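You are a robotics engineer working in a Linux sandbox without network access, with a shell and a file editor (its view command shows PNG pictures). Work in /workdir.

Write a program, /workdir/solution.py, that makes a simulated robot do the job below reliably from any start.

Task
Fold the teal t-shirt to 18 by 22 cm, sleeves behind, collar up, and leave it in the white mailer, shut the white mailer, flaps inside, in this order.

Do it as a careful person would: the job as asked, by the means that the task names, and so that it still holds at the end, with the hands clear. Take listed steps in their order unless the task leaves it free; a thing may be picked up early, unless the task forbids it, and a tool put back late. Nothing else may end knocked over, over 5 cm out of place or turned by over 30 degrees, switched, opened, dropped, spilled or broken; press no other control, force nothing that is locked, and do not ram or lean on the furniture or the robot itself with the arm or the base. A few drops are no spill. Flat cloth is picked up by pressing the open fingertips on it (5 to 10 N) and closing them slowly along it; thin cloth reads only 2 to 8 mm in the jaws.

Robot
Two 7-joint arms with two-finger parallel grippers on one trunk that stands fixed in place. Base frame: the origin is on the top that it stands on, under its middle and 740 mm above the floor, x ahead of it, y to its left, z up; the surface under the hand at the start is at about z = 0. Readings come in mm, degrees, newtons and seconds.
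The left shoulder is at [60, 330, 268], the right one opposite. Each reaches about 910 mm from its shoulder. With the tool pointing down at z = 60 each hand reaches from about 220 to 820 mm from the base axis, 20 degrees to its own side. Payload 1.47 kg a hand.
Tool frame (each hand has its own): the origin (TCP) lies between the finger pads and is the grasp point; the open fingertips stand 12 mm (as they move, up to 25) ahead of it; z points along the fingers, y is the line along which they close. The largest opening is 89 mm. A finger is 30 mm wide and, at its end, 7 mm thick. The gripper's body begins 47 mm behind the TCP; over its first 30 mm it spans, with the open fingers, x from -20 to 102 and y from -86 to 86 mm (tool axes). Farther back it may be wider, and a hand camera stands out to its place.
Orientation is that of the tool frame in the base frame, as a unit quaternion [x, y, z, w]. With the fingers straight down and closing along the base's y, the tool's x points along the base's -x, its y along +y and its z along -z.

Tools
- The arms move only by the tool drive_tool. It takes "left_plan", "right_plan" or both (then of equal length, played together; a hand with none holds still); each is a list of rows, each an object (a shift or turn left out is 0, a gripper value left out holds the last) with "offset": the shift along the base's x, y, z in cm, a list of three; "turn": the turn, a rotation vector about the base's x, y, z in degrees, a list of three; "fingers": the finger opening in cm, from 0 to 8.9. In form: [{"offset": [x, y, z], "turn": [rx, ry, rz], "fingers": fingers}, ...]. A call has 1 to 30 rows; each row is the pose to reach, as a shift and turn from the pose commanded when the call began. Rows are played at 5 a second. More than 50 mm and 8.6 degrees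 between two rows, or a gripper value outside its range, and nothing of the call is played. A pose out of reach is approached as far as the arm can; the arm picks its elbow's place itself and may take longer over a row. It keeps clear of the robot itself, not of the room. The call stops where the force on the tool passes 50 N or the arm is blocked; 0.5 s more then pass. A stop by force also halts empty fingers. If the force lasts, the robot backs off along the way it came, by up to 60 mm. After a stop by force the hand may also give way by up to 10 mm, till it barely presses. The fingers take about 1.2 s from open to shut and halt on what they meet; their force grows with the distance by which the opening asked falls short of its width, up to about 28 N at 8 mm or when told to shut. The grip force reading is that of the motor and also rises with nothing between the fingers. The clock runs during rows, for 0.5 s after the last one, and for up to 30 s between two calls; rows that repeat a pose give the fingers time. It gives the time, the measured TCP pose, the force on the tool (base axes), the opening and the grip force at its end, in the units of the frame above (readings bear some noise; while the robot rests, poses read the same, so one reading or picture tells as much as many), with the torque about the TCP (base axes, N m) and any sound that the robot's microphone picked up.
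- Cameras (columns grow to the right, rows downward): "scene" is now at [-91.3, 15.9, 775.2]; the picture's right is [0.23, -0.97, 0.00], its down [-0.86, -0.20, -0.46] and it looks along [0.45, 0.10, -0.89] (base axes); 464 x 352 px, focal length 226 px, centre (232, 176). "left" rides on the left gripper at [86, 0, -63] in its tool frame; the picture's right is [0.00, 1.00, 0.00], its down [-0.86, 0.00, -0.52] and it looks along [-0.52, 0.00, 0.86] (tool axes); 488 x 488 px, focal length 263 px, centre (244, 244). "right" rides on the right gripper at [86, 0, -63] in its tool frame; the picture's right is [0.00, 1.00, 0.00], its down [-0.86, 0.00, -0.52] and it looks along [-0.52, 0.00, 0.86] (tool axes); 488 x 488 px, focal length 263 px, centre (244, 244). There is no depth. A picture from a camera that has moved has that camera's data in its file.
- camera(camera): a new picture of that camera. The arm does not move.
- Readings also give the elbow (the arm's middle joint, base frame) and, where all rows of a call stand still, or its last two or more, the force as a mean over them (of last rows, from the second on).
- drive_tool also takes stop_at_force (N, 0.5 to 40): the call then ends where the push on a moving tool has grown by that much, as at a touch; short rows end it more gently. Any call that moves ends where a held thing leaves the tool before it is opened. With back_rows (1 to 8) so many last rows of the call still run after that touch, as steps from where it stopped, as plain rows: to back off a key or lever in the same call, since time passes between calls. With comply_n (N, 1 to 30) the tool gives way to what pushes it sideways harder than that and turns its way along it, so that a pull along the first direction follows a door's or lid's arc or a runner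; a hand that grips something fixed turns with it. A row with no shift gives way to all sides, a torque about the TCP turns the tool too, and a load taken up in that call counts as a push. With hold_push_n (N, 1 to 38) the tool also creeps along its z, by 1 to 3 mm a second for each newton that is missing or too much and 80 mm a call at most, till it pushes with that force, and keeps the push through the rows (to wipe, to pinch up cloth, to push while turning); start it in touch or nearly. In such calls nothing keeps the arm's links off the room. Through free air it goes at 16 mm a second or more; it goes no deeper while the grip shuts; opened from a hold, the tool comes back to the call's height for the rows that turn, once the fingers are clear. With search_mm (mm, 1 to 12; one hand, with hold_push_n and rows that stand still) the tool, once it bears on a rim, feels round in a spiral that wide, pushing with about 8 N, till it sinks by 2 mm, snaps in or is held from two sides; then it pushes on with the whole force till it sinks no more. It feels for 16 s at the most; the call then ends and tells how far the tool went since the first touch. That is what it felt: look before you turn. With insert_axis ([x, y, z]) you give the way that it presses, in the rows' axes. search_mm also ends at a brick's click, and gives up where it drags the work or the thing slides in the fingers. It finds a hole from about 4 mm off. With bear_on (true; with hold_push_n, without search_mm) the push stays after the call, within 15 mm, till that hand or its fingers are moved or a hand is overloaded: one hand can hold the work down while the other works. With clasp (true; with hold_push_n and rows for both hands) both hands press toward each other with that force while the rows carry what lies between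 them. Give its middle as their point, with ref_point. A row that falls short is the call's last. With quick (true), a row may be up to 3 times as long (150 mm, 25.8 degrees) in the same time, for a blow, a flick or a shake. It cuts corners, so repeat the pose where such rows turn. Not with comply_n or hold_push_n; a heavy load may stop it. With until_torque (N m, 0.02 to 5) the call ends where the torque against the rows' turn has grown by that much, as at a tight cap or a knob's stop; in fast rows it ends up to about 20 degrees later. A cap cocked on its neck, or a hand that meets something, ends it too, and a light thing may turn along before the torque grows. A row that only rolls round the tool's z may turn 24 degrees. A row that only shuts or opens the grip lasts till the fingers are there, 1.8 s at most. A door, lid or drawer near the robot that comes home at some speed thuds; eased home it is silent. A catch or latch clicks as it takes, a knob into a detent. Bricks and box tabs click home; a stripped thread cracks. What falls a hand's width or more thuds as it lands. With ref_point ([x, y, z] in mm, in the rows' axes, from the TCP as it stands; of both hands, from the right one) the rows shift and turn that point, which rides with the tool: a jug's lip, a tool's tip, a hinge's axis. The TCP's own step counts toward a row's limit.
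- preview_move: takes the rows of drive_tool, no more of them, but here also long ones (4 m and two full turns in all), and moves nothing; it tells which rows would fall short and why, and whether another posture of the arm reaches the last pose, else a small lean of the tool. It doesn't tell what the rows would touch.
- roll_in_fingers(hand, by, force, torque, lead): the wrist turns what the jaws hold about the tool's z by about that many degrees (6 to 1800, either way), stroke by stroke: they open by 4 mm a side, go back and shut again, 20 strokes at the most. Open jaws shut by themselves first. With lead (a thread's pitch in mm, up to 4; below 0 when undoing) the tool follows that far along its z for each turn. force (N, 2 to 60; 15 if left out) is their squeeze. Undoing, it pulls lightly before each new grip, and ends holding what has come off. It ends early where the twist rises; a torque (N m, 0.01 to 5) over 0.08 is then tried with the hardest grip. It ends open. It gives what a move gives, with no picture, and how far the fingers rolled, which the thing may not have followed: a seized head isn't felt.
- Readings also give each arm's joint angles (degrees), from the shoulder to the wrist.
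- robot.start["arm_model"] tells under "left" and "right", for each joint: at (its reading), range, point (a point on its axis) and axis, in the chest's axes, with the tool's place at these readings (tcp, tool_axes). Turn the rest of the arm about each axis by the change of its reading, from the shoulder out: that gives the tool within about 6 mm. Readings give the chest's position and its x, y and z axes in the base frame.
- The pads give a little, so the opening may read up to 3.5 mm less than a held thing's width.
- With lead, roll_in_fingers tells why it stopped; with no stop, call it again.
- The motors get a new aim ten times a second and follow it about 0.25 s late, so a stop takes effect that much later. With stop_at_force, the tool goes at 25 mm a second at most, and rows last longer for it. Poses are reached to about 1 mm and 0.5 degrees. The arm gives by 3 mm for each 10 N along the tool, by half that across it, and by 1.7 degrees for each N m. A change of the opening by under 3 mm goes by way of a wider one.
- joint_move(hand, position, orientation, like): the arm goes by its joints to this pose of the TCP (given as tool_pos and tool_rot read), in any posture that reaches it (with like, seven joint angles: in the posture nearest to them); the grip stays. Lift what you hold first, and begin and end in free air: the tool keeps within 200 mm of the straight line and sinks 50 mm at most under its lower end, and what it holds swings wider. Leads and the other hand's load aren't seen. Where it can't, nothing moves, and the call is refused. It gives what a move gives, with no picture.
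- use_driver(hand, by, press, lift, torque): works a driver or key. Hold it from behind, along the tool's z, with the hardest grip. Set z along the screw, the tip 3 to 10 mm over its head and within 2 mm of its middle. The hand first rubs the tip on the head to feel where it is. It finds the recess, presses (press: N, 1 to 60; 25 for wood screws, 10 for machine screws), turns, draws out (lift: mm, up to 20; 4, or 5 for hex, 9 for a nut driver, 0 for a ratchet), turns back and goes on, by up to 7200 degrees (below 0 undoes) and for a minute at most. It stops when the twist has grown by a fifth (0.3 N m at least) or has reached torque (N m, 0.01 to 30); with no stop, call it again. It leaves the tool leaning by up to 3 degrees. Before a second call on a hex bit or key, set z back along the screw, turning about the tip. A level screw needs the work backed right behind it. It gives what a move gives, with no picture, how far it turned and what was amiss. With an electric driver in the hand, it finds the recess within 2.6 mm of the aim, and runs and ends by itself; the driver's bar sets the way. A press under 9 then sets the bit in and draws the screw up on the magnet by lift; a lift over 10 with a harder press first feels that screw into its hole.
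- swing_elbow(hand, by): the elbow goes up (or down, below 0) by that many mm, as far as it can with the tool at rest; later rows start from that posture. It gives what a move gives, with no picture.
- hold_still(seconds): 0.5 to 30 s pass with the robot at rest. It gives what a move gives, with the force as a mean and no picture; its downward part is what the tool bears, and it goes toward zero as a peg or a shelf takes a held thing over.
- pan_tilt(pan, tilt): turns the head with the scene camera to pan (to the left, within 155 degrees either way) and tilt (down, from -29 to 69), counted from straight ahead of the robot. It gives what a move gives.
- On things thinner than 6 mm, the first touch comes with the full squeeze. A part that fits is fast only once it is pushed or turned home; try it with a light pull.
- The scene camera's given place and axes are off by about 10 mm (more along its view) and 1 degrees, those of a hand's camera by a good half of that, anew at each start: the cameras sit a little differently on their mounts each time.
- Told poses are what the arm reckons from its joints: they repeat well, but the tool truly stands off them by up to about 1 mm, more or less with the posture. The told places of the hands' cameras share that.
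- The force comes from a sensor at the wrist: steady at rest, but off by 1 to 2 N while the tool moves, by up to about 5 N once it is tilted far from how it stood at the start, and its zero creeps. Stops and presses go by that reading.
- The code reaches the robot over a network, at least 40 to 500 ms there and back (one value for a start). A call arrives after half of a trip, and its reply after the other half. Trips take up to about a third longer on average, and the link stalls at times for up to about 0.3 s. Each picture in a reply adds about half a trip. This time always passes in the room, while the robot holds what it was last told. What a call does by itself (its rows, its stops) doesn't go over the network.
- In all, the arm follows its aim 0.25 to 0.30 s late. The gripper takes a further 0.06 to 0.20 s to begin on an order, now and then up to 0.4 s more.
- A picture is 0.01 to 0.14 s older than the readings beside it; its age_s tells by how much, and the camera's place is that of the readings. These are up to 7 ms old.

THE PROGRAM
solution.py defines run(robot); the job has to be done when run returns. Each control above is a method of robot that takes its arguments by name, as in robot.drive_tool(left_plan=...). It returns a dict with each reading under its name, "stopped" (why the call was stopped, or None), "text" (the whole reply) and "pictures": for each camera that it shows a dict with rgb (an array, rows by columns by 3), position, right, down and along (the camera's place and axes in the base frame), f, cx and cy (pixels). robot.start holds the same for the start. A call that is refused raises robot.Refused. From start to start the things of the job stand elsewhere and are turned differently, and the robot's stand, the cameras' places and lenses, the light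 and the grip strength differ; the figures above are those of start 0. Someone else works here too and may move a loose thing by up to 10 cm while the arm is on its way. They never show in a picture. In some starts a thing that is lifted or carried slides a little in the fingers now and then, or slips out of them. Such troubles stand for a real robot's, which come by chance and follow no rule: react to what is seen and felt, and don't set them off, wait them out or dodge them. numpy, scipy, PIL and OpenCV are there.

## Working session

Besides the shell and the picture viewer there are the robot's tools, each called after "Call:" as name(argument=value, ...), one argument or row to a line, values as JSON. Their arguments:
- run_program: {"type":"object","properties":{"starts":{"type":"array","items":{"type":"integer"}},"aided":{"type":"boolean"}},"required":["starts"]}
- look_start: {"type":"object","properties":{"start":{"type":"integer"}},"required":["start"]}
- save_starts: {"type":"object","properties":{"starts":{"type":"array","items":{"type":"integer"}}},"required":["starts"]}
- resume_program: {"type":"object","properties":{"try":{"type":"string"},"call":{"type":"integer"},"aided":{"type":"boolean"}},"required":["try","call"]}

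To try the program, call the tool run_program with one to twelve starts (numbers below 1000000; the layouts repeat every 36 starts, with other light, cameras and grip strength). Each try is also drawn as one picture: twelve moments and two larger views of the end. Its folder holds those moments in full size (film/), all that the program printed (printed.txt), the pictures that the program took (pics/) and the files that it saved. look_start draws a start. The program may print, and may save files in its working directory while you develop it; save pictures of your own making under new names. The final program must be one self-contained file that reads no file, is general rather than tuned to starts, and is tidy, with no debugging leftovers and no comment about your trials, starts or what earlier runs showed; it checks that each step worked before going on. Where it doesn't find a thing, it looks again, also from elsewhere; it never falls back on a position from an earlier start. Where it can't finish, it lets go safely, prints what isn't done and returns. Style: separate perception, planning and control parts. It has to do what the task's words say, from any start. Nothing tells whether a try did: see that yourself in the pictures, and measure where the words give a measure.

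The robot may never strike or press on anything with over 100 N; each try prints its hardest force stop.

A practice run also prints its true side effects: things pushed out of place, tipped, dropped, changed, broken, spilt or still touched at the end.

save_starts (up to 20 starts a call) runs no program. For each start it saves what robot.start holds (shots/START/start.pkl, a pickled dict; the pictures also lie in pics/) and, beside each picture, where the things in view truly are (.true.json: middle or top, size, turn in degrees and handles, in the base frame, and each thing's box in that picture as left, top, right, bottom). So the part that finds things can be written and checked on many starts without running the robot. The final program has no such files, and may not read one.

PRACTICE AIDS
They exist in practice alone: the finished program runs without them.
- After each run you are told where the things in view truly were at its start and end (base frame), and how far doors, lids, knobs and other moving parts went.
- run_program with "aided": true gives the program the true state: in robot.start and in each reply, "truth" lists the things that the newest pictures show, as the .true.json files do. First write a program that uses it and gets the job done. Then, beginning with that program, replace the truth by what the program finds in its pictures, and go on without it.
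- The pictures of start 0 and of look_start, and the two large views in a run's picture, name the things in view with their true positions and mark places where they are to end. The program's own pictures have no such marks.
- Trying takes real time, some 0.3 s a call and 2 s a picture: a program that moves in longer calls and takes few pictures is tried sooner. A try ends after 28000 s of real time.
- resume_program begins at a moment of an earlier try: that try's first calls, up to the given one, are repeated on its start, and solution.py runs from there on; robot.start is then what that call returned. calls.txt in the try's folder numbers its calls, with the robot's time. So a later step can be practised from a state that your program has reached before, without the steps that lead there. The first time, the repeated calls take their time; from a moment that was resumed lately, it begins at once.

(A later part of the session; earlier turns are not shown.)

```bash
cd /workdir && ls dev && wc -l dev/*.py solution.py && cat dev/x4.py
```

```text
base.py
base2.py
c1.py
c2.py
c3.py
c4.py
c4lib.py
cl.sh
core.py
core_v1.py
dbg.py
e1.py
e2.py
e3.py
e4.py
e5.py
e6.py
e7.py
e8.py
e9.py
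fit.py
inbox.py
kin.py
lg.sh
mbase.py
ml.py
mock.py
mont.py
pm.py
rect.py
res.sh
sw.py
tfit.py
them.py
util.py
x1.py
x2.py
x3.py
x4.py
    55 dev/base.py
    80 dev/base2.py
    90 dev/c1.py
   298 dev/c2.py
   354 dev/c3.py
   302 dev/c4.py
   259 dev/c4lib.py
   278 dev/core.py
   195 dev/core_v1.py
    23 dev/dbg.py
    16 dev/e1.py
    19 dev/e2.py
    17 dev/e3.py
    71 dev/e4.py
    52 dev/e5.py
    43 dev/e6.py
    30 dev/e7.py
    58 dev/e8.py
    70 dev/e9.py
   133 dev/fit.py
    17 dev/inbox.py
    47 dev/kin.py
    29 dev/mbase.py
    15 dev/ml.py
    79 dev/mock.py
    11 dev/mont.py
    12 dev/pm.py
    26 dev/rect.py
    17 dev/sw.py
    15 dev/tfit.py
    25 dev/them.py
    21 dev/util.py
    42 dev/x1.py
    23 dev/x2.py
    38 dev/x3.py
     8 dev/x4.py
   701 solution.py
  3569 total
def run(robot):
    A = Arms(robot)
    A.travel(left=at('left', [440, 380, 400], 0, 89), right=at('right', [350, -150, 380], 0, 89))
    A.look('left', 'v0')
    t = TRUTH['white mailer']; c = np.array(t['centre'][:2]); yaw = t['yaw']
    for s in (1, -1):
        A.move(left=[([*(c + 70 * direction(yaw - 90) + s * 40 * direction(yaw)), 380], down(yaw - 90 + s * 90), 89)], quick=True)
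        A.look('left', 'vp' if s > 0 else 'vm')
```

```bash
cd /workdir && cat dev/core.py dev/dbg.py
```

```text
import numpy as np
import cv2
from scipy import ndimage as ndi
from scipy.optimize import least_squares
from scipy.spatial.transform import Rotation as Rot

HANDS = ('left', 'right')
SHOULDER = {'left': np.array([60., 330., 268.]), 'right': np.array([60., -330., 268.])}
SIDE = {'left': 1, 'right': -1}
UP = np.array([0., 0., 1.])
TIP = 24.0


def unit(v):
    v = np.asarray(v, float)
    return v / max(np.linalg.norm(v), 1e-9)


def heading(v):
    return np.degrees(np.arctan2(v[1], v[0]))


def direction(angle):
    return np.array([np.cos(np.radians(angle)), np.sin(np.radians(angle))])


def spin(axis, angle):
    return Rot.from_rotvec(unit(axis) * np.radians(angle))


def frame(z, x):
    z = unit(z)
    x = unit(x - z * (np.asarray(x, float) @ z))
    return Rot.from_matrix(np.c_[x, np.cross(z, x), z])


def down(camera):
    """Fingers straight down, the hand camera standing out toward the given heading."""
    return frame(-UP, np.r_[direction(camera), 0])


def wrap(angle):
    return (angle + 180) % 360 - 180


def azimuth(hand, p):
    return heading(np.asarray(p)[:2] - SHOULDER[hand][:2])


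def posture(hand, pos, rot):
    """Wrist and elbow for a tool pose, with the arm in one upright plane."""
    z = rot.apply(UP)
    back = np.asarray(pos, float) - 247 * z - SHOULDER[hand]
    out = unit(np.r_[back[:2], 0])
    wrist = back - 76 * unit(np.cross(z, np.cross(UP, out)))
    d = np.linalg.norm(wrist)
    rise = np.arctan2(wrist[2], wrist @ out) + np.arccos(np.clip((297 ** 2 + d * d - 351 ** 2) / (2 * 297 * d), -1, 1))
    return SHOULDER[hand] + wrist, SHOULDER[hand] + 297 * (np.cos(rise) * out + np.sin(rise) * UP)


def spheres(hand, pos, rot):
    """Centres and radii of spheres that cover the arm."""
    wrist, elbow = posture(hand, pos, rot)
    outer = SIDE[hand] * unit(np.cross(UP, wrist - SHOULDER[hand]))
    gripper = [[0, 0, 0], [10, -55, -70], [10, 55, -70], [75, 0, -70], [0, 0, -120], [0, 0, -180], [0, 0, -247]]
    centres = [*(pos + rot.apply(gripper)), wrist - 18 * outer, wrist + 40 * outer + 0.2 * (elbow - wrist),
               *(wrist + np.array([[0.45], [0.7], [1.0]]) * (elbow - wrist)), (elbow + SHOULDER[hand]) / 2]
    return np.array(centres), np.array([25, 35, 35, 35, 45, 45, 45, 45, 45, 70, 80, 75, 75])


def gap(a, b):
    return (np.linalg.norm(a[0][:, None] - b[0], axis=-1) - a[1][:, None] - b[1]).min()


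def reaching(hand, pos, camera, axis=None):
    """The most upright tool orientation, leaning about the given axis, with which the arm reaches pos at ease."""
    base = down(camera)
    if axis is None:
        axis = np.cross(np.asarray(pos, float) - SHOULDER[hand], UP)
    best = None
    for lean in sorted(np.arange(-85, 86, 2.5), key=abs):
        rot = spin(axis, lean) * base
        wrist, elbow = posture(hand, pos, rot)
        d = np.linalg.norm(wrist - SHOULDER[hand])
        miss = max(d - 610, 0) + max(165 - d, 0) + max(-25 - elbow[0], 0)
        if miss == 0:
            return rot
        if best is None or miss < best[0]:
            best = miss, rot
    return best[1]


def eased(hand, pos, rot):
    """The orientation, leant inward as far as it takes to keep the elbow from swinging back."""
    axis = np.cross(UP, pos - SHOULDER[hand])
    for lean in range(60):
        leant = spin(axis, lean) * rot
        if posture(hand, pos, leant)[1][0] > -40:
            return leant
    return rot


def wrist_limit(hand, p, camera):
    az = azimuth(hand, p)
    return az + np.clip(camera - az, -160, 160)


def at(hand, pos, camera=None, opening=None, rows=None, axis=None):
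    """A waypoint with the fingers as nearly straight down as the arm allows."""
    camera = wrist_limit(hand, pos, 90 * SIDE[hand] if camera is None else camera)
    return np.array(pos, float), reaching(hand, pos, camera, axis), opening, rows


def swing(hand, start, goal, n=4):
    """Poses from start to goal that keep the hand on an arc around its shoulder."""
    def polar(pos, rot):
        az = azimuth(hand, pos)
        upright = Rot.align_vectors([-UP], [rot.apply(UP)])[0] * rot
        return np.array([np.linalg.norm((pos - SHOULDER[hand])[:2]), az, pos[2], wrap(heading(upright.apply([1, 0, 0])) - az)])
    a, b = polar(*start[:2]), polar(*goal[:2])
    poses = [start]
    for part in np.arange(1, n) / n:
        radius, az, z, roll = a + (b - a) * part
        poses.append(at(hand, np.r_[SHOULDER[hand][:2] + radius * direction(az), z], az + roll, goal[2]))
    return poses + [goal]


def interleave(paths):
    """The two hands' paths, one of them delayed as far as it takes to keep the arms apart."""
    bodies = {h: [spheres(h, *pose[:2]) for pose in paths[h]] for h in HANDS}
    n = len(paths['left']) - 1
    options = []
    for delay in sorted(range(-n, n + 1), key=abs):
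        steps = [(np.clip(k - max(delay, 0), 0, n), np.clip(k - max(-delay, 0), 0, n)) for k in range(1, n + abs(delay) + 1)]
        room = min(gap(bodies['left'][i], bodies['right'][j]) for i, j in steps[:-1])
        options.append((min(room, 90) - 3 * abs(delay), steps))
    room, steps = max(options, key=lambda option: option[0])
    return room, {h: [paths[h][step[k]] for step in steps] for k, h in enumerate(HANDS)}


def plan_route(start, goals):
    """Waypoints for both hands through free air; where the direct way is tight, by way of each arm's own side."""
    def leg(a, b):
        return interleave({h: swing(h, a[h], b[h]) if a[h] is not b[h] else [a[h]] * 5 for h in HANDS})
    goals = {**start, **goals}
    best = leg(start, goals)
    for h in HANDS:
        if best[0] < 40 and goals[h] is not start[h]:
            via = {**goals, h: at(h, [390, 250 * SIDE[h], 300], 30 * SIDE[h])}
            first, second = leg(start, via), leg(via, goals)
            room = min(first[0], second[0]) - 20
            if room > best[0]:
                best = room, {k: first[1][k] + second[1][k] for k in HANDS}
    return best[1]


def between(a, b, part):
    return a[0] + (b[0] - a[0]) * part, Rot.from_rotvec((b[1] * a[1].inv()).as_rotvec() * part) * a[1]


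def rows_needed(a, b, step, turn):
    return int(np.ceil(max(np.linalg.norm(b[0] - a[0]) / step, np.degrees((b[1] * a[1].inv()).magnitude()) / turn, 1) - 1e-6))


class Arms:
    def __init__(self, robot):
        self.robot = robot
        self.last = robot.start
        self.pos, self.rot = {}, {}
        self.sync()

    def sync(self, hands=HANDS):
        for h in hands:
            self.pos[h] = np.array(self.last[h + '_tool_pos'], float)
            self.rot[h] = Rot.from_quat(self.last[h + '_tool_rot'])

    def move(self, left=None, right=None, step=45, quick=False, tag='', **options):
        """Each hand gets a list of waypoints (position, orientation, opening, rows); None keeps a value."""
        routes = {h: r for h, r in (('left', left), ('right', right)) if r is not None}
        turn = 8.3
        if quick:
            step, turn = 90, 17
            options['quick'] = True
        now = {h: (self.pos[h], self.rot[h]) for h in routes}
        rows = {h: [] for h in routes}
        for i in range(max(map(len, routes.values()))):
            n, goal, opening = 1, {}, {}
            for h, route in routes.items():
                pos, rot, opening[h], least = (tuple(route[i] if i < len(route) else ()) + (None,) * 4)[:4]
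                goal[h] = now[h][0] if pos is None else np.array(pos, float), now[h][1] if rot is None else rot
                n = max(n, least or 1, rows_needed(now[h], goal[h], step, turn))
            start = now
            for k in range(1, n + 1):
                aim = {h: between(start[h], goal[h], k / n) for h in routes}
                aim = {h: (p, eased(h, p, r)) for h, (p, r) in aim.items()}
                m = max(rows_needed(now[h], aim[h], 1.01 * step, 1.02 * turn) for h in routes)
                for h in routes:
                    rows[h] += [(*between(now[h], aim[h], j / m), opening[h]) for j in range(1, m + 1)]
                now = aim
        total = len(next(iter(rows.values())))
        for a in range(0, total, 30):
            plans = {h + '_plan': [self._row(h, *r) for r in rows[h][a:a + 30]] for h in rows}
            self.last = self.robot.drive_tool(**plans, **options)
            brief(self.last, tag)
            if self.last['stopped']:
                self.sync(rows)
                return False
            for h in rows:
                self.pos[h], self.rot[h] = rows[h][a:a + 30][-1][:2]
        return True

    def route(self, **goals):
        return plan_route({h: (self.pos[h], self.rot[h], None) for h in HANDS}, goals)

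    def travel(self, tag='travel', **goals):
        return self.move(tag=tag, **self.route(**goals))

    def _row(self, hand, pos, rot, opening):
        row = {'offset': ((pos - self.pos[hand]) / 10).tolist(),
               'turn': (rot * self.rot[hand].inv()).as_rotvec(degrees=True).tolist()}
        if opening is not None:
            row['fingers'] = opening / 10
        return row

    def joint_move(self, hand, pos, rot, like):
        self.last = self.robot.joint_move(hand=hand, position=[float(v) for v in pos], orientation=rot.as_quat().tolist(), like=like)
        brief(self.last, 'joint')
        self.sync([hand])

    def settle_elbow(self, hand):
        """Undo the twist that long moves leave in the upper arm."""
        q = np.array(self.last[hand + '_joint angles'], float)
        if abs(q[2]) > 25:
            az = SIDE[hand] * -heading(self.pos[hand] - SHOULDER[hand])
            roll = az + SIDE[hand] * heading(self.rot[hand].apply([1, 0, 0]))
            self.joint_move(hand, self.pos[hand], self.rot[hand], [az, -25, 0, q[3], 0, 90, roll])

    def opening(self, hand):
        return self.last[hand + '_opening']

    def look(self, camera, tag=''):
        r = self.robot.camera(camera=camera)
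        keep(r, camera, tag, self)
        return r['pictures'][camera]


def project(pic, points):
    d = np.asarray(points, float) - pic['position']
    z = np.maximum(d @ pic['along'], 1.0)
    return np.stack([pic['cx'] + pic['f'] * (d @ pic['right']) / z, pic['cy'] + pic['f'] * (d @ pic['down']) / z], -1)


def teal(rgb):
    f = cv2.GaussianBlur(rgb.astype(np.float32), (0, 0), 0.8) + 3
    r, g, b = f[..., 0], f[..., 1], f[..., 2]
    return ((g - r) / (g + r) > 0.17) & (b / g > 0.7) & (b / g < 1.3)


def largest(mask):
    labels, n = ndi.label(mask)
    if n == 0:
        return mask
    return labels == 1 + np.argmax(ndi.sum(mask, labels, range(1, n + 1)))


CELL = 2.0
ORIGIN = np.array([-40., -520.])
GRID = np.stack(np.meshgrid(np.arange(310), np.arange(420), indexing='ij'), -1) * CELL + ORIGIN


def resample(pic, points, image):
    uv = project(pic, points).astype(np.float32) - 0.5
    return cv2.remap(image, uv[..., 0], uv[..., 1], cv2.INTER_LINEAR)


def shirt_map(pic, z=4):
    pts = np.dstack([GRID, np.full(GRID.shape[:2], float(z))])
    return ndi.binary_fill_holes(largest(resample(pic, pts, teal(pic['rgb']).astype(np.float32)) > 0.5))


import time, pickle
T0 = time.time(); REC = []; LOG = open('log.txt', 'w'); NP = [0]; TRUTH = {}
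def log(*a):
    print(*a, file=LOG, flush=True)
def i3(v): return ','.join('%.0f' % x for x in v)
def brief(r, tag=''):
    log('%s t%.0f %s' % (tag, r['time_s'], (r['stopped'] or '')[:80]), *['%s %s F%s o%.1f' % (h[0].upper(), i3(r[h + '_tool_pos']), i3(r[h + '_force']), r[h + '_opening']) for h in HANDS], 'real%.0f' % (time.time() - T0))
    REC.append({k: v for k, v in r.items() if k not in ('pictures', 'truth')}); pickle.dump(REC, open('rec.pkl', 'wb'))
    for l in r['text'].split('\n'):
        if 'reach' in l or 'leant' in l: log('   !!', l[:200])
def keep(r, cam, tag, arms):
    NP[0] += 1
    for t in r.get('truth') or []: TRUTH[t['name']] = t
    s = [t for t in r.get('truth') or [] if 'shirt' in t['name']]
    m = {t['name'].replace('white mailer', '').strip(): t for t in r.get('truth') or [] if 'mailer' in t['name']}
    log('PIC', NP[0], cam, tag, *(['|'.join(i3(c) for c in s[0]['own_corners']), 'neck', i3(s[0]['neck']), 'open', s[0]['lies_open'], 'top', s[0]['top_z']] if s else []),
        *['%s %.0f' % (k, m[k]['now']) for k in ('lid', 'tuck flap', 'left lid wing', 'right lid wing') if k in m and abs(m[k]['now']) > 1], *(['box', i3(m['']['centre']), m['']['yaw']] if '' in m else []))
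    pickle.dump({'pic': r['pictures'][cam], 'truth': r.get('truth'), 'read': {k: v for k, v in arms.last.items() if k not in ('pictures', 'truth')}}, open('p%02d_%s_%s.pkl' % (NP[0], cam, tag), 'wb'))
def which(robot):
    f = robot.start['pictures']['scene']['f']
    return {226.2: 0, 194.1: 1, 238.8: 2, 217.0: 3, 186.9: 4, 191.2: 5, 178.8: 6, 196.9: 7, 200.3: 8, 176.9: 9, 230.5: 10, 203.9: 11}.get(round(f, 1), -1)
```

```bash
cd /workdir && cat dev/fit.py dev/c4lib.py
```

```text
# The flat shirt: u across from its middle line, v down from the collar's tips.
HALF = np.array([[0, 15], [30, 11], [50, 0], [133, 44], [245, 120], [194, 203], [157, 188], [157, 425]], float)
PATTERN = np.vstack([HALF, HALF[:0:-1] * [-1, 1]])


def along_outline(polygon, n):
    closed = np.vstack([polygon, polygon[:1]])
    s = np.r_[0, np.cumsum(np.linalg.norm(np.diff(closed, axis=0), axis=1))]
    t = np.linspace(0, s[-1], n, endpoint=False)
    return np.c_[np.interp(t, s, closed[:, 0]), np.interp(t, s, closed[:, 1])]


class Field:
    """Signed distance (negative inside) to the edge of a mask on a grid."""

    def __init__(self, mask, origin):
        self.values = CELL * np.where(mask, 0.5 - ndi.distance_transform_edt(mask), ndi.distance_transform_edt(~mask) - 0.5)
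        self.origin = origin

    def __call__(self, points, order=1):
        cells = np.moveaxis((np.asarray(points, float) - self.origin) / CELL, -1, 0)
        return ndi.map_coordinates(self.values, cells.reshape(2, -1), order=order, mode='nearest').reshape(cells.shape[1:])


def pattern_field():
    origin = np.array([-400., -150.])
    mask = np.zeros((400, 380), np.uint8)
    cv2.fillPoly(mask, [np.round((PATTERN - origin)[:, ::-1] / CELL * 16).astype(np.int32)], 1, shift=4)
    return Field(mask > 0, origin)


PATTERN_FIELD = pattern_field()
PATTERN_EDGE = along_outline(PATTERN, 90)
MIDDLE = np.array([0., 205.])


def turn2(points, angle):
    c, s = np.cos(np.radians(angle)), np.sin(np.radians(angle))
    return np.stack([c * points[..., 0] - s * points[..., 1], s * points[..., 0] + c * points[..., 1]], -1)


class Lie:
    """The pattern laid on the table and folded along a line; the cloth lies where normal . p > offset."""

    def __init__(self, x, y, angle, fold_angle, fold_offset):
        self.params = x, y, angle, fold_angle, fold_offset
        self.centre, self.angle = np.stack([x, y], -1), angle
        self.normal, self.offset = direction(fold_angle), fold_offset

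    def depth(self, p):
        return p @ self.normal - self.offset

    def mirror(self, p):
        return p - 2 * self.depth(p)[..., None] * self.normal

    def spread(self, q):
        return turn2(np.asarray(q, float) - MIDDLE, self.angle) + self.centre

    def place(self, q):
        p = self.spread(q)
        return p - 2 * np.minimum(self.depth(p), 0)[..., None] * self.normal

    def on_pattern(self, p):
        return turn2(p - self.centre, -self.angle) + MIDDLE

    def misfit(self, outline, field, order=1):
        layers = np.minimum(PATTERN_FIELD(self.on_pattern(outline), order), PATTERN_FIELD(self.on_pattern(self.mirror(outline)), order))
        return np.concatenate([np.maximum(layers, -self.depth(outline)), np.maximum(field(self.place(PATTERN_EDGE), order), 0)], -1)


def outline_of(mask):
    contour = max(cv2.findContours(mask.astype(np.uint8), cv2.RETR_EXTERNAL, cv2.CHAIN_APPROX_NONE)[0], key=len)
    return contour[:, 0, ::-1] * CELL + ORIGIN


def straight_edges(outline):
    """(normal heading, offset) of the longest sides of the outline's hull."""
    hull = cv2.approxPolyDP(cv2.convexHull(outline.astype(np.float32)), 12, True)[:, 0]
    edges = []
    for a, b in zip(hull, np.roll(hull, -1, 0)):
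        normal = turn2(unit(b - a), 90)
        normal = normal if (outline.mean(0) - a) @ normal > 0 else -normal
        edges.append((np.linalg.norm(b - a), heading(normal), a @ normal))
    return [e[1:] for e in sorted(edges, reverse=True)[:4]]


def stitched_edges(pic, outline, field):
    """The middles of those long, straight stretches of the outline that have the hem's seam beside them."""
    shade = np.log(pic['rgb'][..., 1:].sum(-1, dtype=np.float32) + 5)
    corners = cv2.approxPolyDP(outline.astype(np.float32), 12, True)[:, 0]
    index = [np.argmin(np.linalg.norm(outline - c, axis=1)) for c in corners]
    middles = []
    for i, j in zip(index, np.roll(index, -1)):
        if np.linalg.norm(outline[i] - outline[j]) < 170:
            continue
        edge = ndi.gaussian_filter1d(np.roll(outline, -i, 0)[:(j - i) % len(outline)], 6, axis=0, mode='nearest')
        edge = edge[len(edge) // 8:-len(edge) // 8]
        inward = turn2(unit(edge[-1] - edge[0]), 90)
        inward *= -np.sign(field(edge + 6 * inward).mean())
        band = edge[:, None] + np.arange(4., 28)[:, None] * inward
        profile = resample(pic, np.dstack([band, np.full(band.shape[:2], 4.)]), shade).mean(0)
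        if (np.minimum(profile[:-10], profile[10:]) - profile[5:-5]).max() > 0.05:
            middles.append(edge.mean(0))
    return middles


def penalty(misfit):
    return np.log1p((misfit / 8) ** 2).mean(-1)


def fit_lie(pic, mask):
    outline = outline_of(mask)
    field, edge = Field(mask, ORIGIN), along_outline(outline, 110)
    centre = GRID[mask].mean(0)
    seams = stitched_edges(pic, outline, field)
    found = []
    for fold_angle, fold_offset in straight_edges(outline):
        normal = direction(fold_angle)
        depth = centre @ normal - fold_offset
        side, inward, angle = [g.ravel() for g in np.meshgrid(np.arange(-75, 76, 15.), np.arange(-depth, 16, 15.), np.arange(0, 360, 6.))]
        xy = centre + side[:, None] * turn2(normal, 90) + inward[:, None] * normal
        cost = np.log1p((Lie(xy[:, :1], xy[:, 1:], angle[:, None], fold_angle, fold_offset).misfit(edge[::2], field, 0) / 16) ** 2).mean(-1)
        for _ in range(3):
            i = np.argmin(cost)
            cost[np.abs((angle - angle[i] + 180) % 360 - 180) < 20] = np.inf
            best = least_squares(lambda v: Lie(*v).misfit(edge, field), [*xy[i], angle[i], fold_angle, fold_offset],
                                 loss='cauchy', f_scale=8, x_scale=[4, 4, 1, 1, 4], max_nfev=25)
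            lie = Lie(*best.x)
            agrees = any(np.linalg.norm(lie.place([0, HALF[-1, 1]]) - m) < 70 for m in seams)
            found.append((penalty(best.fun) + (0.3 if seams and not agrees else 0), lie))
    return sorted(found, key=lambda f: f[0])


OTHER = {'left': 'right', 'right': 'left'}
ACROSS = np.array([0., 1., 0.])
PARK = np.array([400., 250., 320.])
VAR = dict(inset=12, crease=(92, 86), sweep=25, corner=22)


def pinch(A, spots, o=44, **others):
    goals, descents = dict(others), {}
    for h, (p, cam) in spots.items():
        R = reaching(h, [p[0], p[1], 25], cam, down(cam).apply(ACROSS))
        z, x = R.apply(UP), R.apply([1, 0, 0])
        g = np.r_[p, 0] - 23 * z + [0, 0, 15 * abs(x[2]) + 0.5 + (44 - o) * 0.08]
        goals[h] = g + [0, 0, 100], R, o
        descents[h] = [(g + [0, 0, 25], None, o, 2), (g + [0, 0, 5], None, o, 1), (g, None, o, 2)]
    routes = A.route(**goals)
    A.move(tag='down', **{h: routes[h] + descents.get(h, []) for h in HANDS})
    A.move(tag='shut', **{h: [(None, None, 0)] for h in spots})
    return all(A.opening(h) > 1.2 for h in spots)


def let_go(A, sweep=(0, 0), hands=HANDS):
    """Open, brush the pinched edge out along the sweep and rise."""
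    sweep = np.r_[sweep, 0]
    A.move(tag='free', **{h: [(None, None, 44), (A.pos[h] + sweep, None, None, 2), (A.pos[h] + sweep + 45 * UP - 45 * A.rot[h].apply(UP),)] for h in hands})


def far_tip(mask, root, inset=18):
    P = GRID[mask]
    e = P[np.argmax(np.linalg.norm(P - root, axis=1))]
    u = unit(e - P[np.linalg.norm(P - e, axis=1) < 45].mean(0))
    log('tip', i3(e), u.round(2))
    return e - inset * u, u


def survey(A, tag='top'):
    R = spin(ACROSS, -10) * down(0)
    A.travel(tag='survey', left=at('left', PARK, 60, 44), right=(np.array([370., -40, 480]) - R.apply([86, 0, -63]), R, 89))
    for h in HANDS:
        A.settle_elbow(h)
    pic = A.look('right', tag)
    pts = np.dstack([GRID, np.full(GRID.shape[:2], 4.)])
    cloth = largest(resample(pic, pts, teal(pic['rgb']).astype(np.float32)) > 0.5)
    mask = ndi.binary_fill_holes(cloth)
    return pic, mask, (mask & ~cloth).sum() * CELL ** 2


def spread_by_tips(A, mask):
    reach = np.linalg.norm(GRID - SHOULDER['left'][:2], axis=-1)
    ok = mask & (reach > 230) & (reach < 700) & (np.linalg.norm(GRID - SHOULDER['right'][:2], axis=-1) > 150) & (np.linalg.norm(GRID, axis=-1) > 130) & (GRID[..., 0] < 490)
    p, u = far_tip(ok, GRID[mask].mean(0), 22)
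    az = azimuth('left', p)
    if not pinch(A, {'left': (p, wrist_limit('left', p, az + wrap(heading(u) - az)))}, right=at('right', [360, -540, 330], -90, 44)):
        return False
    top, end = np.array([350., -290, 530]), np.array([370., 120, 150])
    A.move(tag='trail', left=[at('left', [max(p[0], 300), p[1], 200], 30), at('left', [350, (p[1] + top[1]) / 2, 400]), at('left', top),
                              at('left', top + [0, 15, -40], rows=2), at('left', (top + end) / 2 - [0, 0, 20], rows=6), at('left', end, rows=6), at('left', [390, 200, 140])],
           right=[(), (), (), (), (), at('right', [370, -300, 300], -90, 89), at('right', [370, -220, 270])])
    p, u = far_tip(shirt_map(A.look('right', 'trail')), A.pos['left'][:2])
    if not pinch(A, {'right': (p, wrist_limit('right', p, -90 + np.clip(wrap(heading(u) + 90), -45, 45)))}):
        return False
    A.move(tag='both', left=[at('left', [390, 160, 260], 70), at('left', [400, 110, 400], 70)], right=[at('right', [380, -200, 230], -70), at('right', [400, -280, 400], -70)])
    lay(A, stretch(A, 70), {'left': 70, 'right': -70}, 310, 0)
    return True


def stretch(A, room):
    l, r = A.pos['left'], A.pos['right']
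    A.move(tag='stretch', left=[(l + room * ACROSS,)], right=[(r - room * ACROSS,)], stop_at_force=2.0)
    return A.pos['left'][1] - A.pos['right'][1] - 16


def lay(A, span, cams, depth, sweep, nearest=170):
    y = {'left': min(140, span / 2 - 15)}
    y['right'] = y['left'] - span
    x_end = np.interp(y['right'], [-300, -250, -175], [245, 215, nearest])
    z = A.pos['left'][2]
    way = [(535, z), (535, 0.72 * depth), (x_end + 190, 95), (x_end + 70, 48), (x_end, 38)]
    A.move(tag='lay', step=40, **{h: [at(h, [x, y[h], z], cams[h], axis=ACROSS if x < 400 else None) for x, z in way] for h in HANDS})
    let_go(A, (-sweep, 0))


def hold_points(lie, mask):
    """Pinch points on the hem or else on the shoulders that lie free, with their distance over the flat cloth."""
    field, P = Field(mask, ORIGIN), GRID[mask]

    def free(q, out, corner):
        flat = lie.spread(q - 20 * out)
        if abs(lie.depth(flat)) > 45 and PATTERN_FIELD(lie.on_pattern(lie.mirror(flat))[None])[0] < 15:
            return None
        p = lie.place(q)
        n = turn2(out, lie.angle)
        near = P[np.linalg.norm(P - p, axis=1) < 50]
        if len(near) < 40:
            return None
        if abs(lie.depth(flat)) <= 45 and corner:
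            n = unit(p - P[np.linalg.norm(P - p, axis=1) < 90].mean(0))
        elif lie.depth(flat) < 0:
            n = n - 2 * (n @ lie.normal) * lie.normal
        if corner:
            return near[np.argmax(near @ n)] - VAR['corner'] * n
        t = np.arange(-30., 31)
        inside = field(p + t[:, None] * n) < 0
        return p + (t[np.argmin(inside)] - 15) * n if inside[0] and not inside[-1] else None

    hem = [free(HALF[-1] * [s, 1], unit([s, 1]), True) for s in (1, -1)]
    if all(p is not None and p[0] < 492 for p in hem):
        return 'hem', hem[0], hem[1], 2 * HALF[-1, 0] - 35
    found = []
    for s in (1, -1):
        for u in (120, 100, 140, 80, 165):
            q = np.array([s * u, np.interp(u, HALF[2:5, 0], HALF[2:5, 1])])
            p = free(q, unit([s * 0.5, -0.87]), False)
            if p is not None and p[0] < 488:
                found.append((p, q - [s * 8, -13]))
                break
    if len(found) == 2:
        return 'shoulders', found[0][0], found[1][0], np.linalg.norm(found[0][1] - found[1][1])
    return None


def pair_at(centre, turn, span, cams, rows=None):
    d = np.r_[direction(90 + turn), 0] * span / 2
    return {h: at(h, np.asarray(centre, float) + SIDE[h] * d, cams[h] + turn, rows=rows) for h in HANDS}


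def follow(A, pairs, **options):
    return A.move(**{h: [p[h] for p in pairs] for h in HANDS}, **options)


def take_pair(A, left, right, span):
    """Pinch two points, hang the shirt from them in front of the robot; gives the hands' camera headings."""
    turn = wrap(heading(left - right) - 90)
    spots, cams = {}, {}
    for h, p in (('left', left), ('right', right)):
        outward = abs(90 * SIDE[h] + turn - azimuth(h, p)) < 185
        cams[h] = SIDE[h] * (70 if outward else -110)
        spots[h] = p, wrist_limit(h, p, SIDE[h] * (90 if outward else -90) + turn)
    if not pinch(A, spots):
        return None
    mid, gap = (left + right) / 2, min(np.linalg.norm(left - right), span - 20)
    goal = np.array([400., -25])
    legs = [pair_at([*(mid + (goal - mid) * f), z], turn * (1 - g), gap + (span - 20 - gap) * g, cams)
            for f, g, z in ((0.25, 0, 120), (0.7, 0.2, 260), (1, 0.6, 380), (1, 1, 480))]
    follow(A, legs, tag='lift')
    return cams


def swap_hands(A, span, cams):
    legs = [pair_at([360, 10, 460], -45, span, cams), pair_at([335, 50, 410], -90, span, cams), pair_at([335, 50, 230], -90, span, cams),
            pair_at([335, -20, 80], -90, span, cams), pair_at([335, -70, 36], -90, span, cams)]
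    follow(A, legs, tag='turn')
    far, near = A.pos['left'][:2].copy(), A.pos['right'][:2].copy()
    A.move(tag='swap', left=[(None, None, 44), ([*far, 120],), at('left', [440, 120, 170], 0), at('left', [270, 90, 170], 0)],
           right=[(None, None, 44), ([*near, 120],), at('right', [290, -160, 170], -50), at('right', [440, -170, 170], 0)])
    A.look('scene', 'swap')
    return take_pair(A, near + [4, 0], far - [4, 0], span + 10)


def print_faces_robot(A):
    pic = A.look('scene', 'hang')
    cloth = largest(teal(pic['rgb']))
    holes = (ndi.binary_fill_holes(cloth) & ~cloth).sum()
    log('holes', holes, 'of', cloth.sum())
    return holes > 0.006 * cloth.sum()


def missing_area(lie, mask):
    q = np.stack(np.meshgrid(np.arange(-165., 166, 4), np.arange(0., 375, 4)), -1).reshape(-1, 2)
    q = q[PATTERN_FIELD(q) < -10]
    return 16 * (Field(mask, ORIGIN)(lie.spread(q)) > 0).sum()


def carry_over(A, arcs, tag):
    """Each hand brings its pinch from a point over a crease to a point, along a flat arc."""
    routes = {}
    for h, (a, b, cam, height, low) in arcs.items():
        routes[h] = []
        for t in np.linspace(0, np.pi, 13)[1:]:
            p = np.r_[a + (b - a) * (1 - np.cos(t)) / 2, 28 + height * np.sin(t) + (low - 28) * t / np.pi]
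            routes[h].append(at(h, p, cam, axis=down(cam).apply(ACROSS)))
    A.move(tag=tag, **routes)


def refit(lie, mask, keep):
    """Shift and turn the pattern to the part of its edge that has not been folded."""
    field, edge = Field(mask, ORIGIN), along_outline(PATTERN, 300)
    edge = edge[keep(*edge.T) & (lie.spread(edge)[:, 0] < 500)]
    fit = least_squares(lambda v: field(Lie(*v, 0, -1e4).spread(edge)), lie.params[:3], loss='cauchy', f_scale=8, x_scale=[4, 4, 1])
    return Lie(*fit.x, 0, -1e4)


def edge_at(q, v, s):
    return np.percentile(s * q[np.abs(q[:, 1] - v) < 12, 0], 99.5)


def fold_side(A, lie, mask, s, second):
    out = turn2(np.array([s, 0.]), lie.angle)
    q = lie.on_pattern(GRID[mask])
    v_end = np.percentile(q[(s * q[:, 0] > 90), 1], 99.5)
    v_sleeve = max((140, 125, 155, 170), key=lambda v: edge_at(q, v, s) - 0.3 * abs(v - 140))
    log('SIDE', i3(lie.params[:3]), 'end %.0f' % v_end, 'edges', [(v, round(edge_at(q, v, s)), round(edge_at(q, v, -s))) for v in (80, v_sleeve, 220, 300, round(v_end - 28))])
    near = 'left' if out[1] > 0 else 'right'
    spots, arcs = {}, {}
    for h, v in ((near, v_sleeve), (OTHER[near], v_end - 28)):
        u = edge_at(q, v, s) - VAR['inset']
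        half = np.interp(v, [0, 425], VAR['crease'])
        crease = np.clip(2 * half - edge_at(q, v, -s), half - 15, half + 15) if second else half
        p = lie.spread([s * u, v])
        cam = wrap(2 * (heading(out) + 90)) / 2
        held = u - 22
        spots[h] = p, cam
        arcs[h] = p, lie.spread([s * (2 * crease - held - 12), v]), cam, 0.75 * (held - crease), 38
    if not pinch(A, spots):
        log('PINCH FAILED')
    carry_over(A, arcs, 'side')
    let_go(A, -out * VAR['sweep'])


def strip_frame(lie, mask):
    """The pattern's frame moved to the middle line of the folded strip."""
    q = lie.on_pattern(GRID[mask])
    rows = np.arange(70., min(q[:, 1].max() - 30, 360), 20)
    slope, offset = np.polyfit(rows, [(edge_at(q, v, 1) - edge_at(q, v, -1)) / 2 for v in rows], 1)
    return Lie(*lie.spread([offset + slope * MIDDLE[1], MIDDLE[1]]), lie.angle - np.degrees(np.arctan(slope)), 0, -1e4)


def fold_half(A, lie, mask):
    q = lie.on_pattern(GRID[mask])
    log('HALF', i3(lie.params[:3]), [(v, round(edge_at(q, v, 1)), round(edge_at(q, v, -1))) for v in (60, 140, 220, 300, 360)], 'v %.0f..%.0f' % (q[:, 1].min(), q[:, 1].max()))
    back = turn2(np.array([0, -1.]), lie.angle)
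    spots, arcs = {}, {}
    for s in (1, -1):
        v = np.percentile(q[np.abs(q[:, 0] - s * 58) < 15, 1], 99.5) - 15
        v -= max(125 - lie.spread([s * 58, v])[0], 0)
        p = lie.spread([s * 58, v])
        h = 'left' if p[1] > lie.spread([0, v])[1] else 'right'
        cam = wrist_limit(h, p, 90 * SIDE[h] + heading(back))
        held = v - 22
        spots[h] = p, cam
        arcs[h] = p, lie.spread([s * 58, 2 * 220 - held - 15]), cam, 0.8 * (held - 220), 46
    if not pinch(A, spots):
        log('PINCH FAILED')
    carry_over(A, arcs, 'half')
    A.look('scene', 'half')
    let_go(A, back * 15)


def move_mailer(A, box, goal):
    def grip(c, yaw, z):
        return np.r_[np.asarray(c) + 114 * direction(yaw - 90), z], down(yaw)
    c, yaw = box
    A.move(tag='box', left=[(*grip(c, yaw, 250), 60), grip(c, yaw, 120), (*grip(c, yaw, 60), None, 3), (None, None, 0)])
    if 'MOCK' in globals(): MOCK.box = None
    A.move(tag='slide', step=30, left=[grip(*goal, 60), (None, None, 44), grip(*goal, 140), at('left', [470, goal[0][1], 300], 60)])
    if 'MOCK' in globals(): MOCK.box = *goal[0], goal[1]
```

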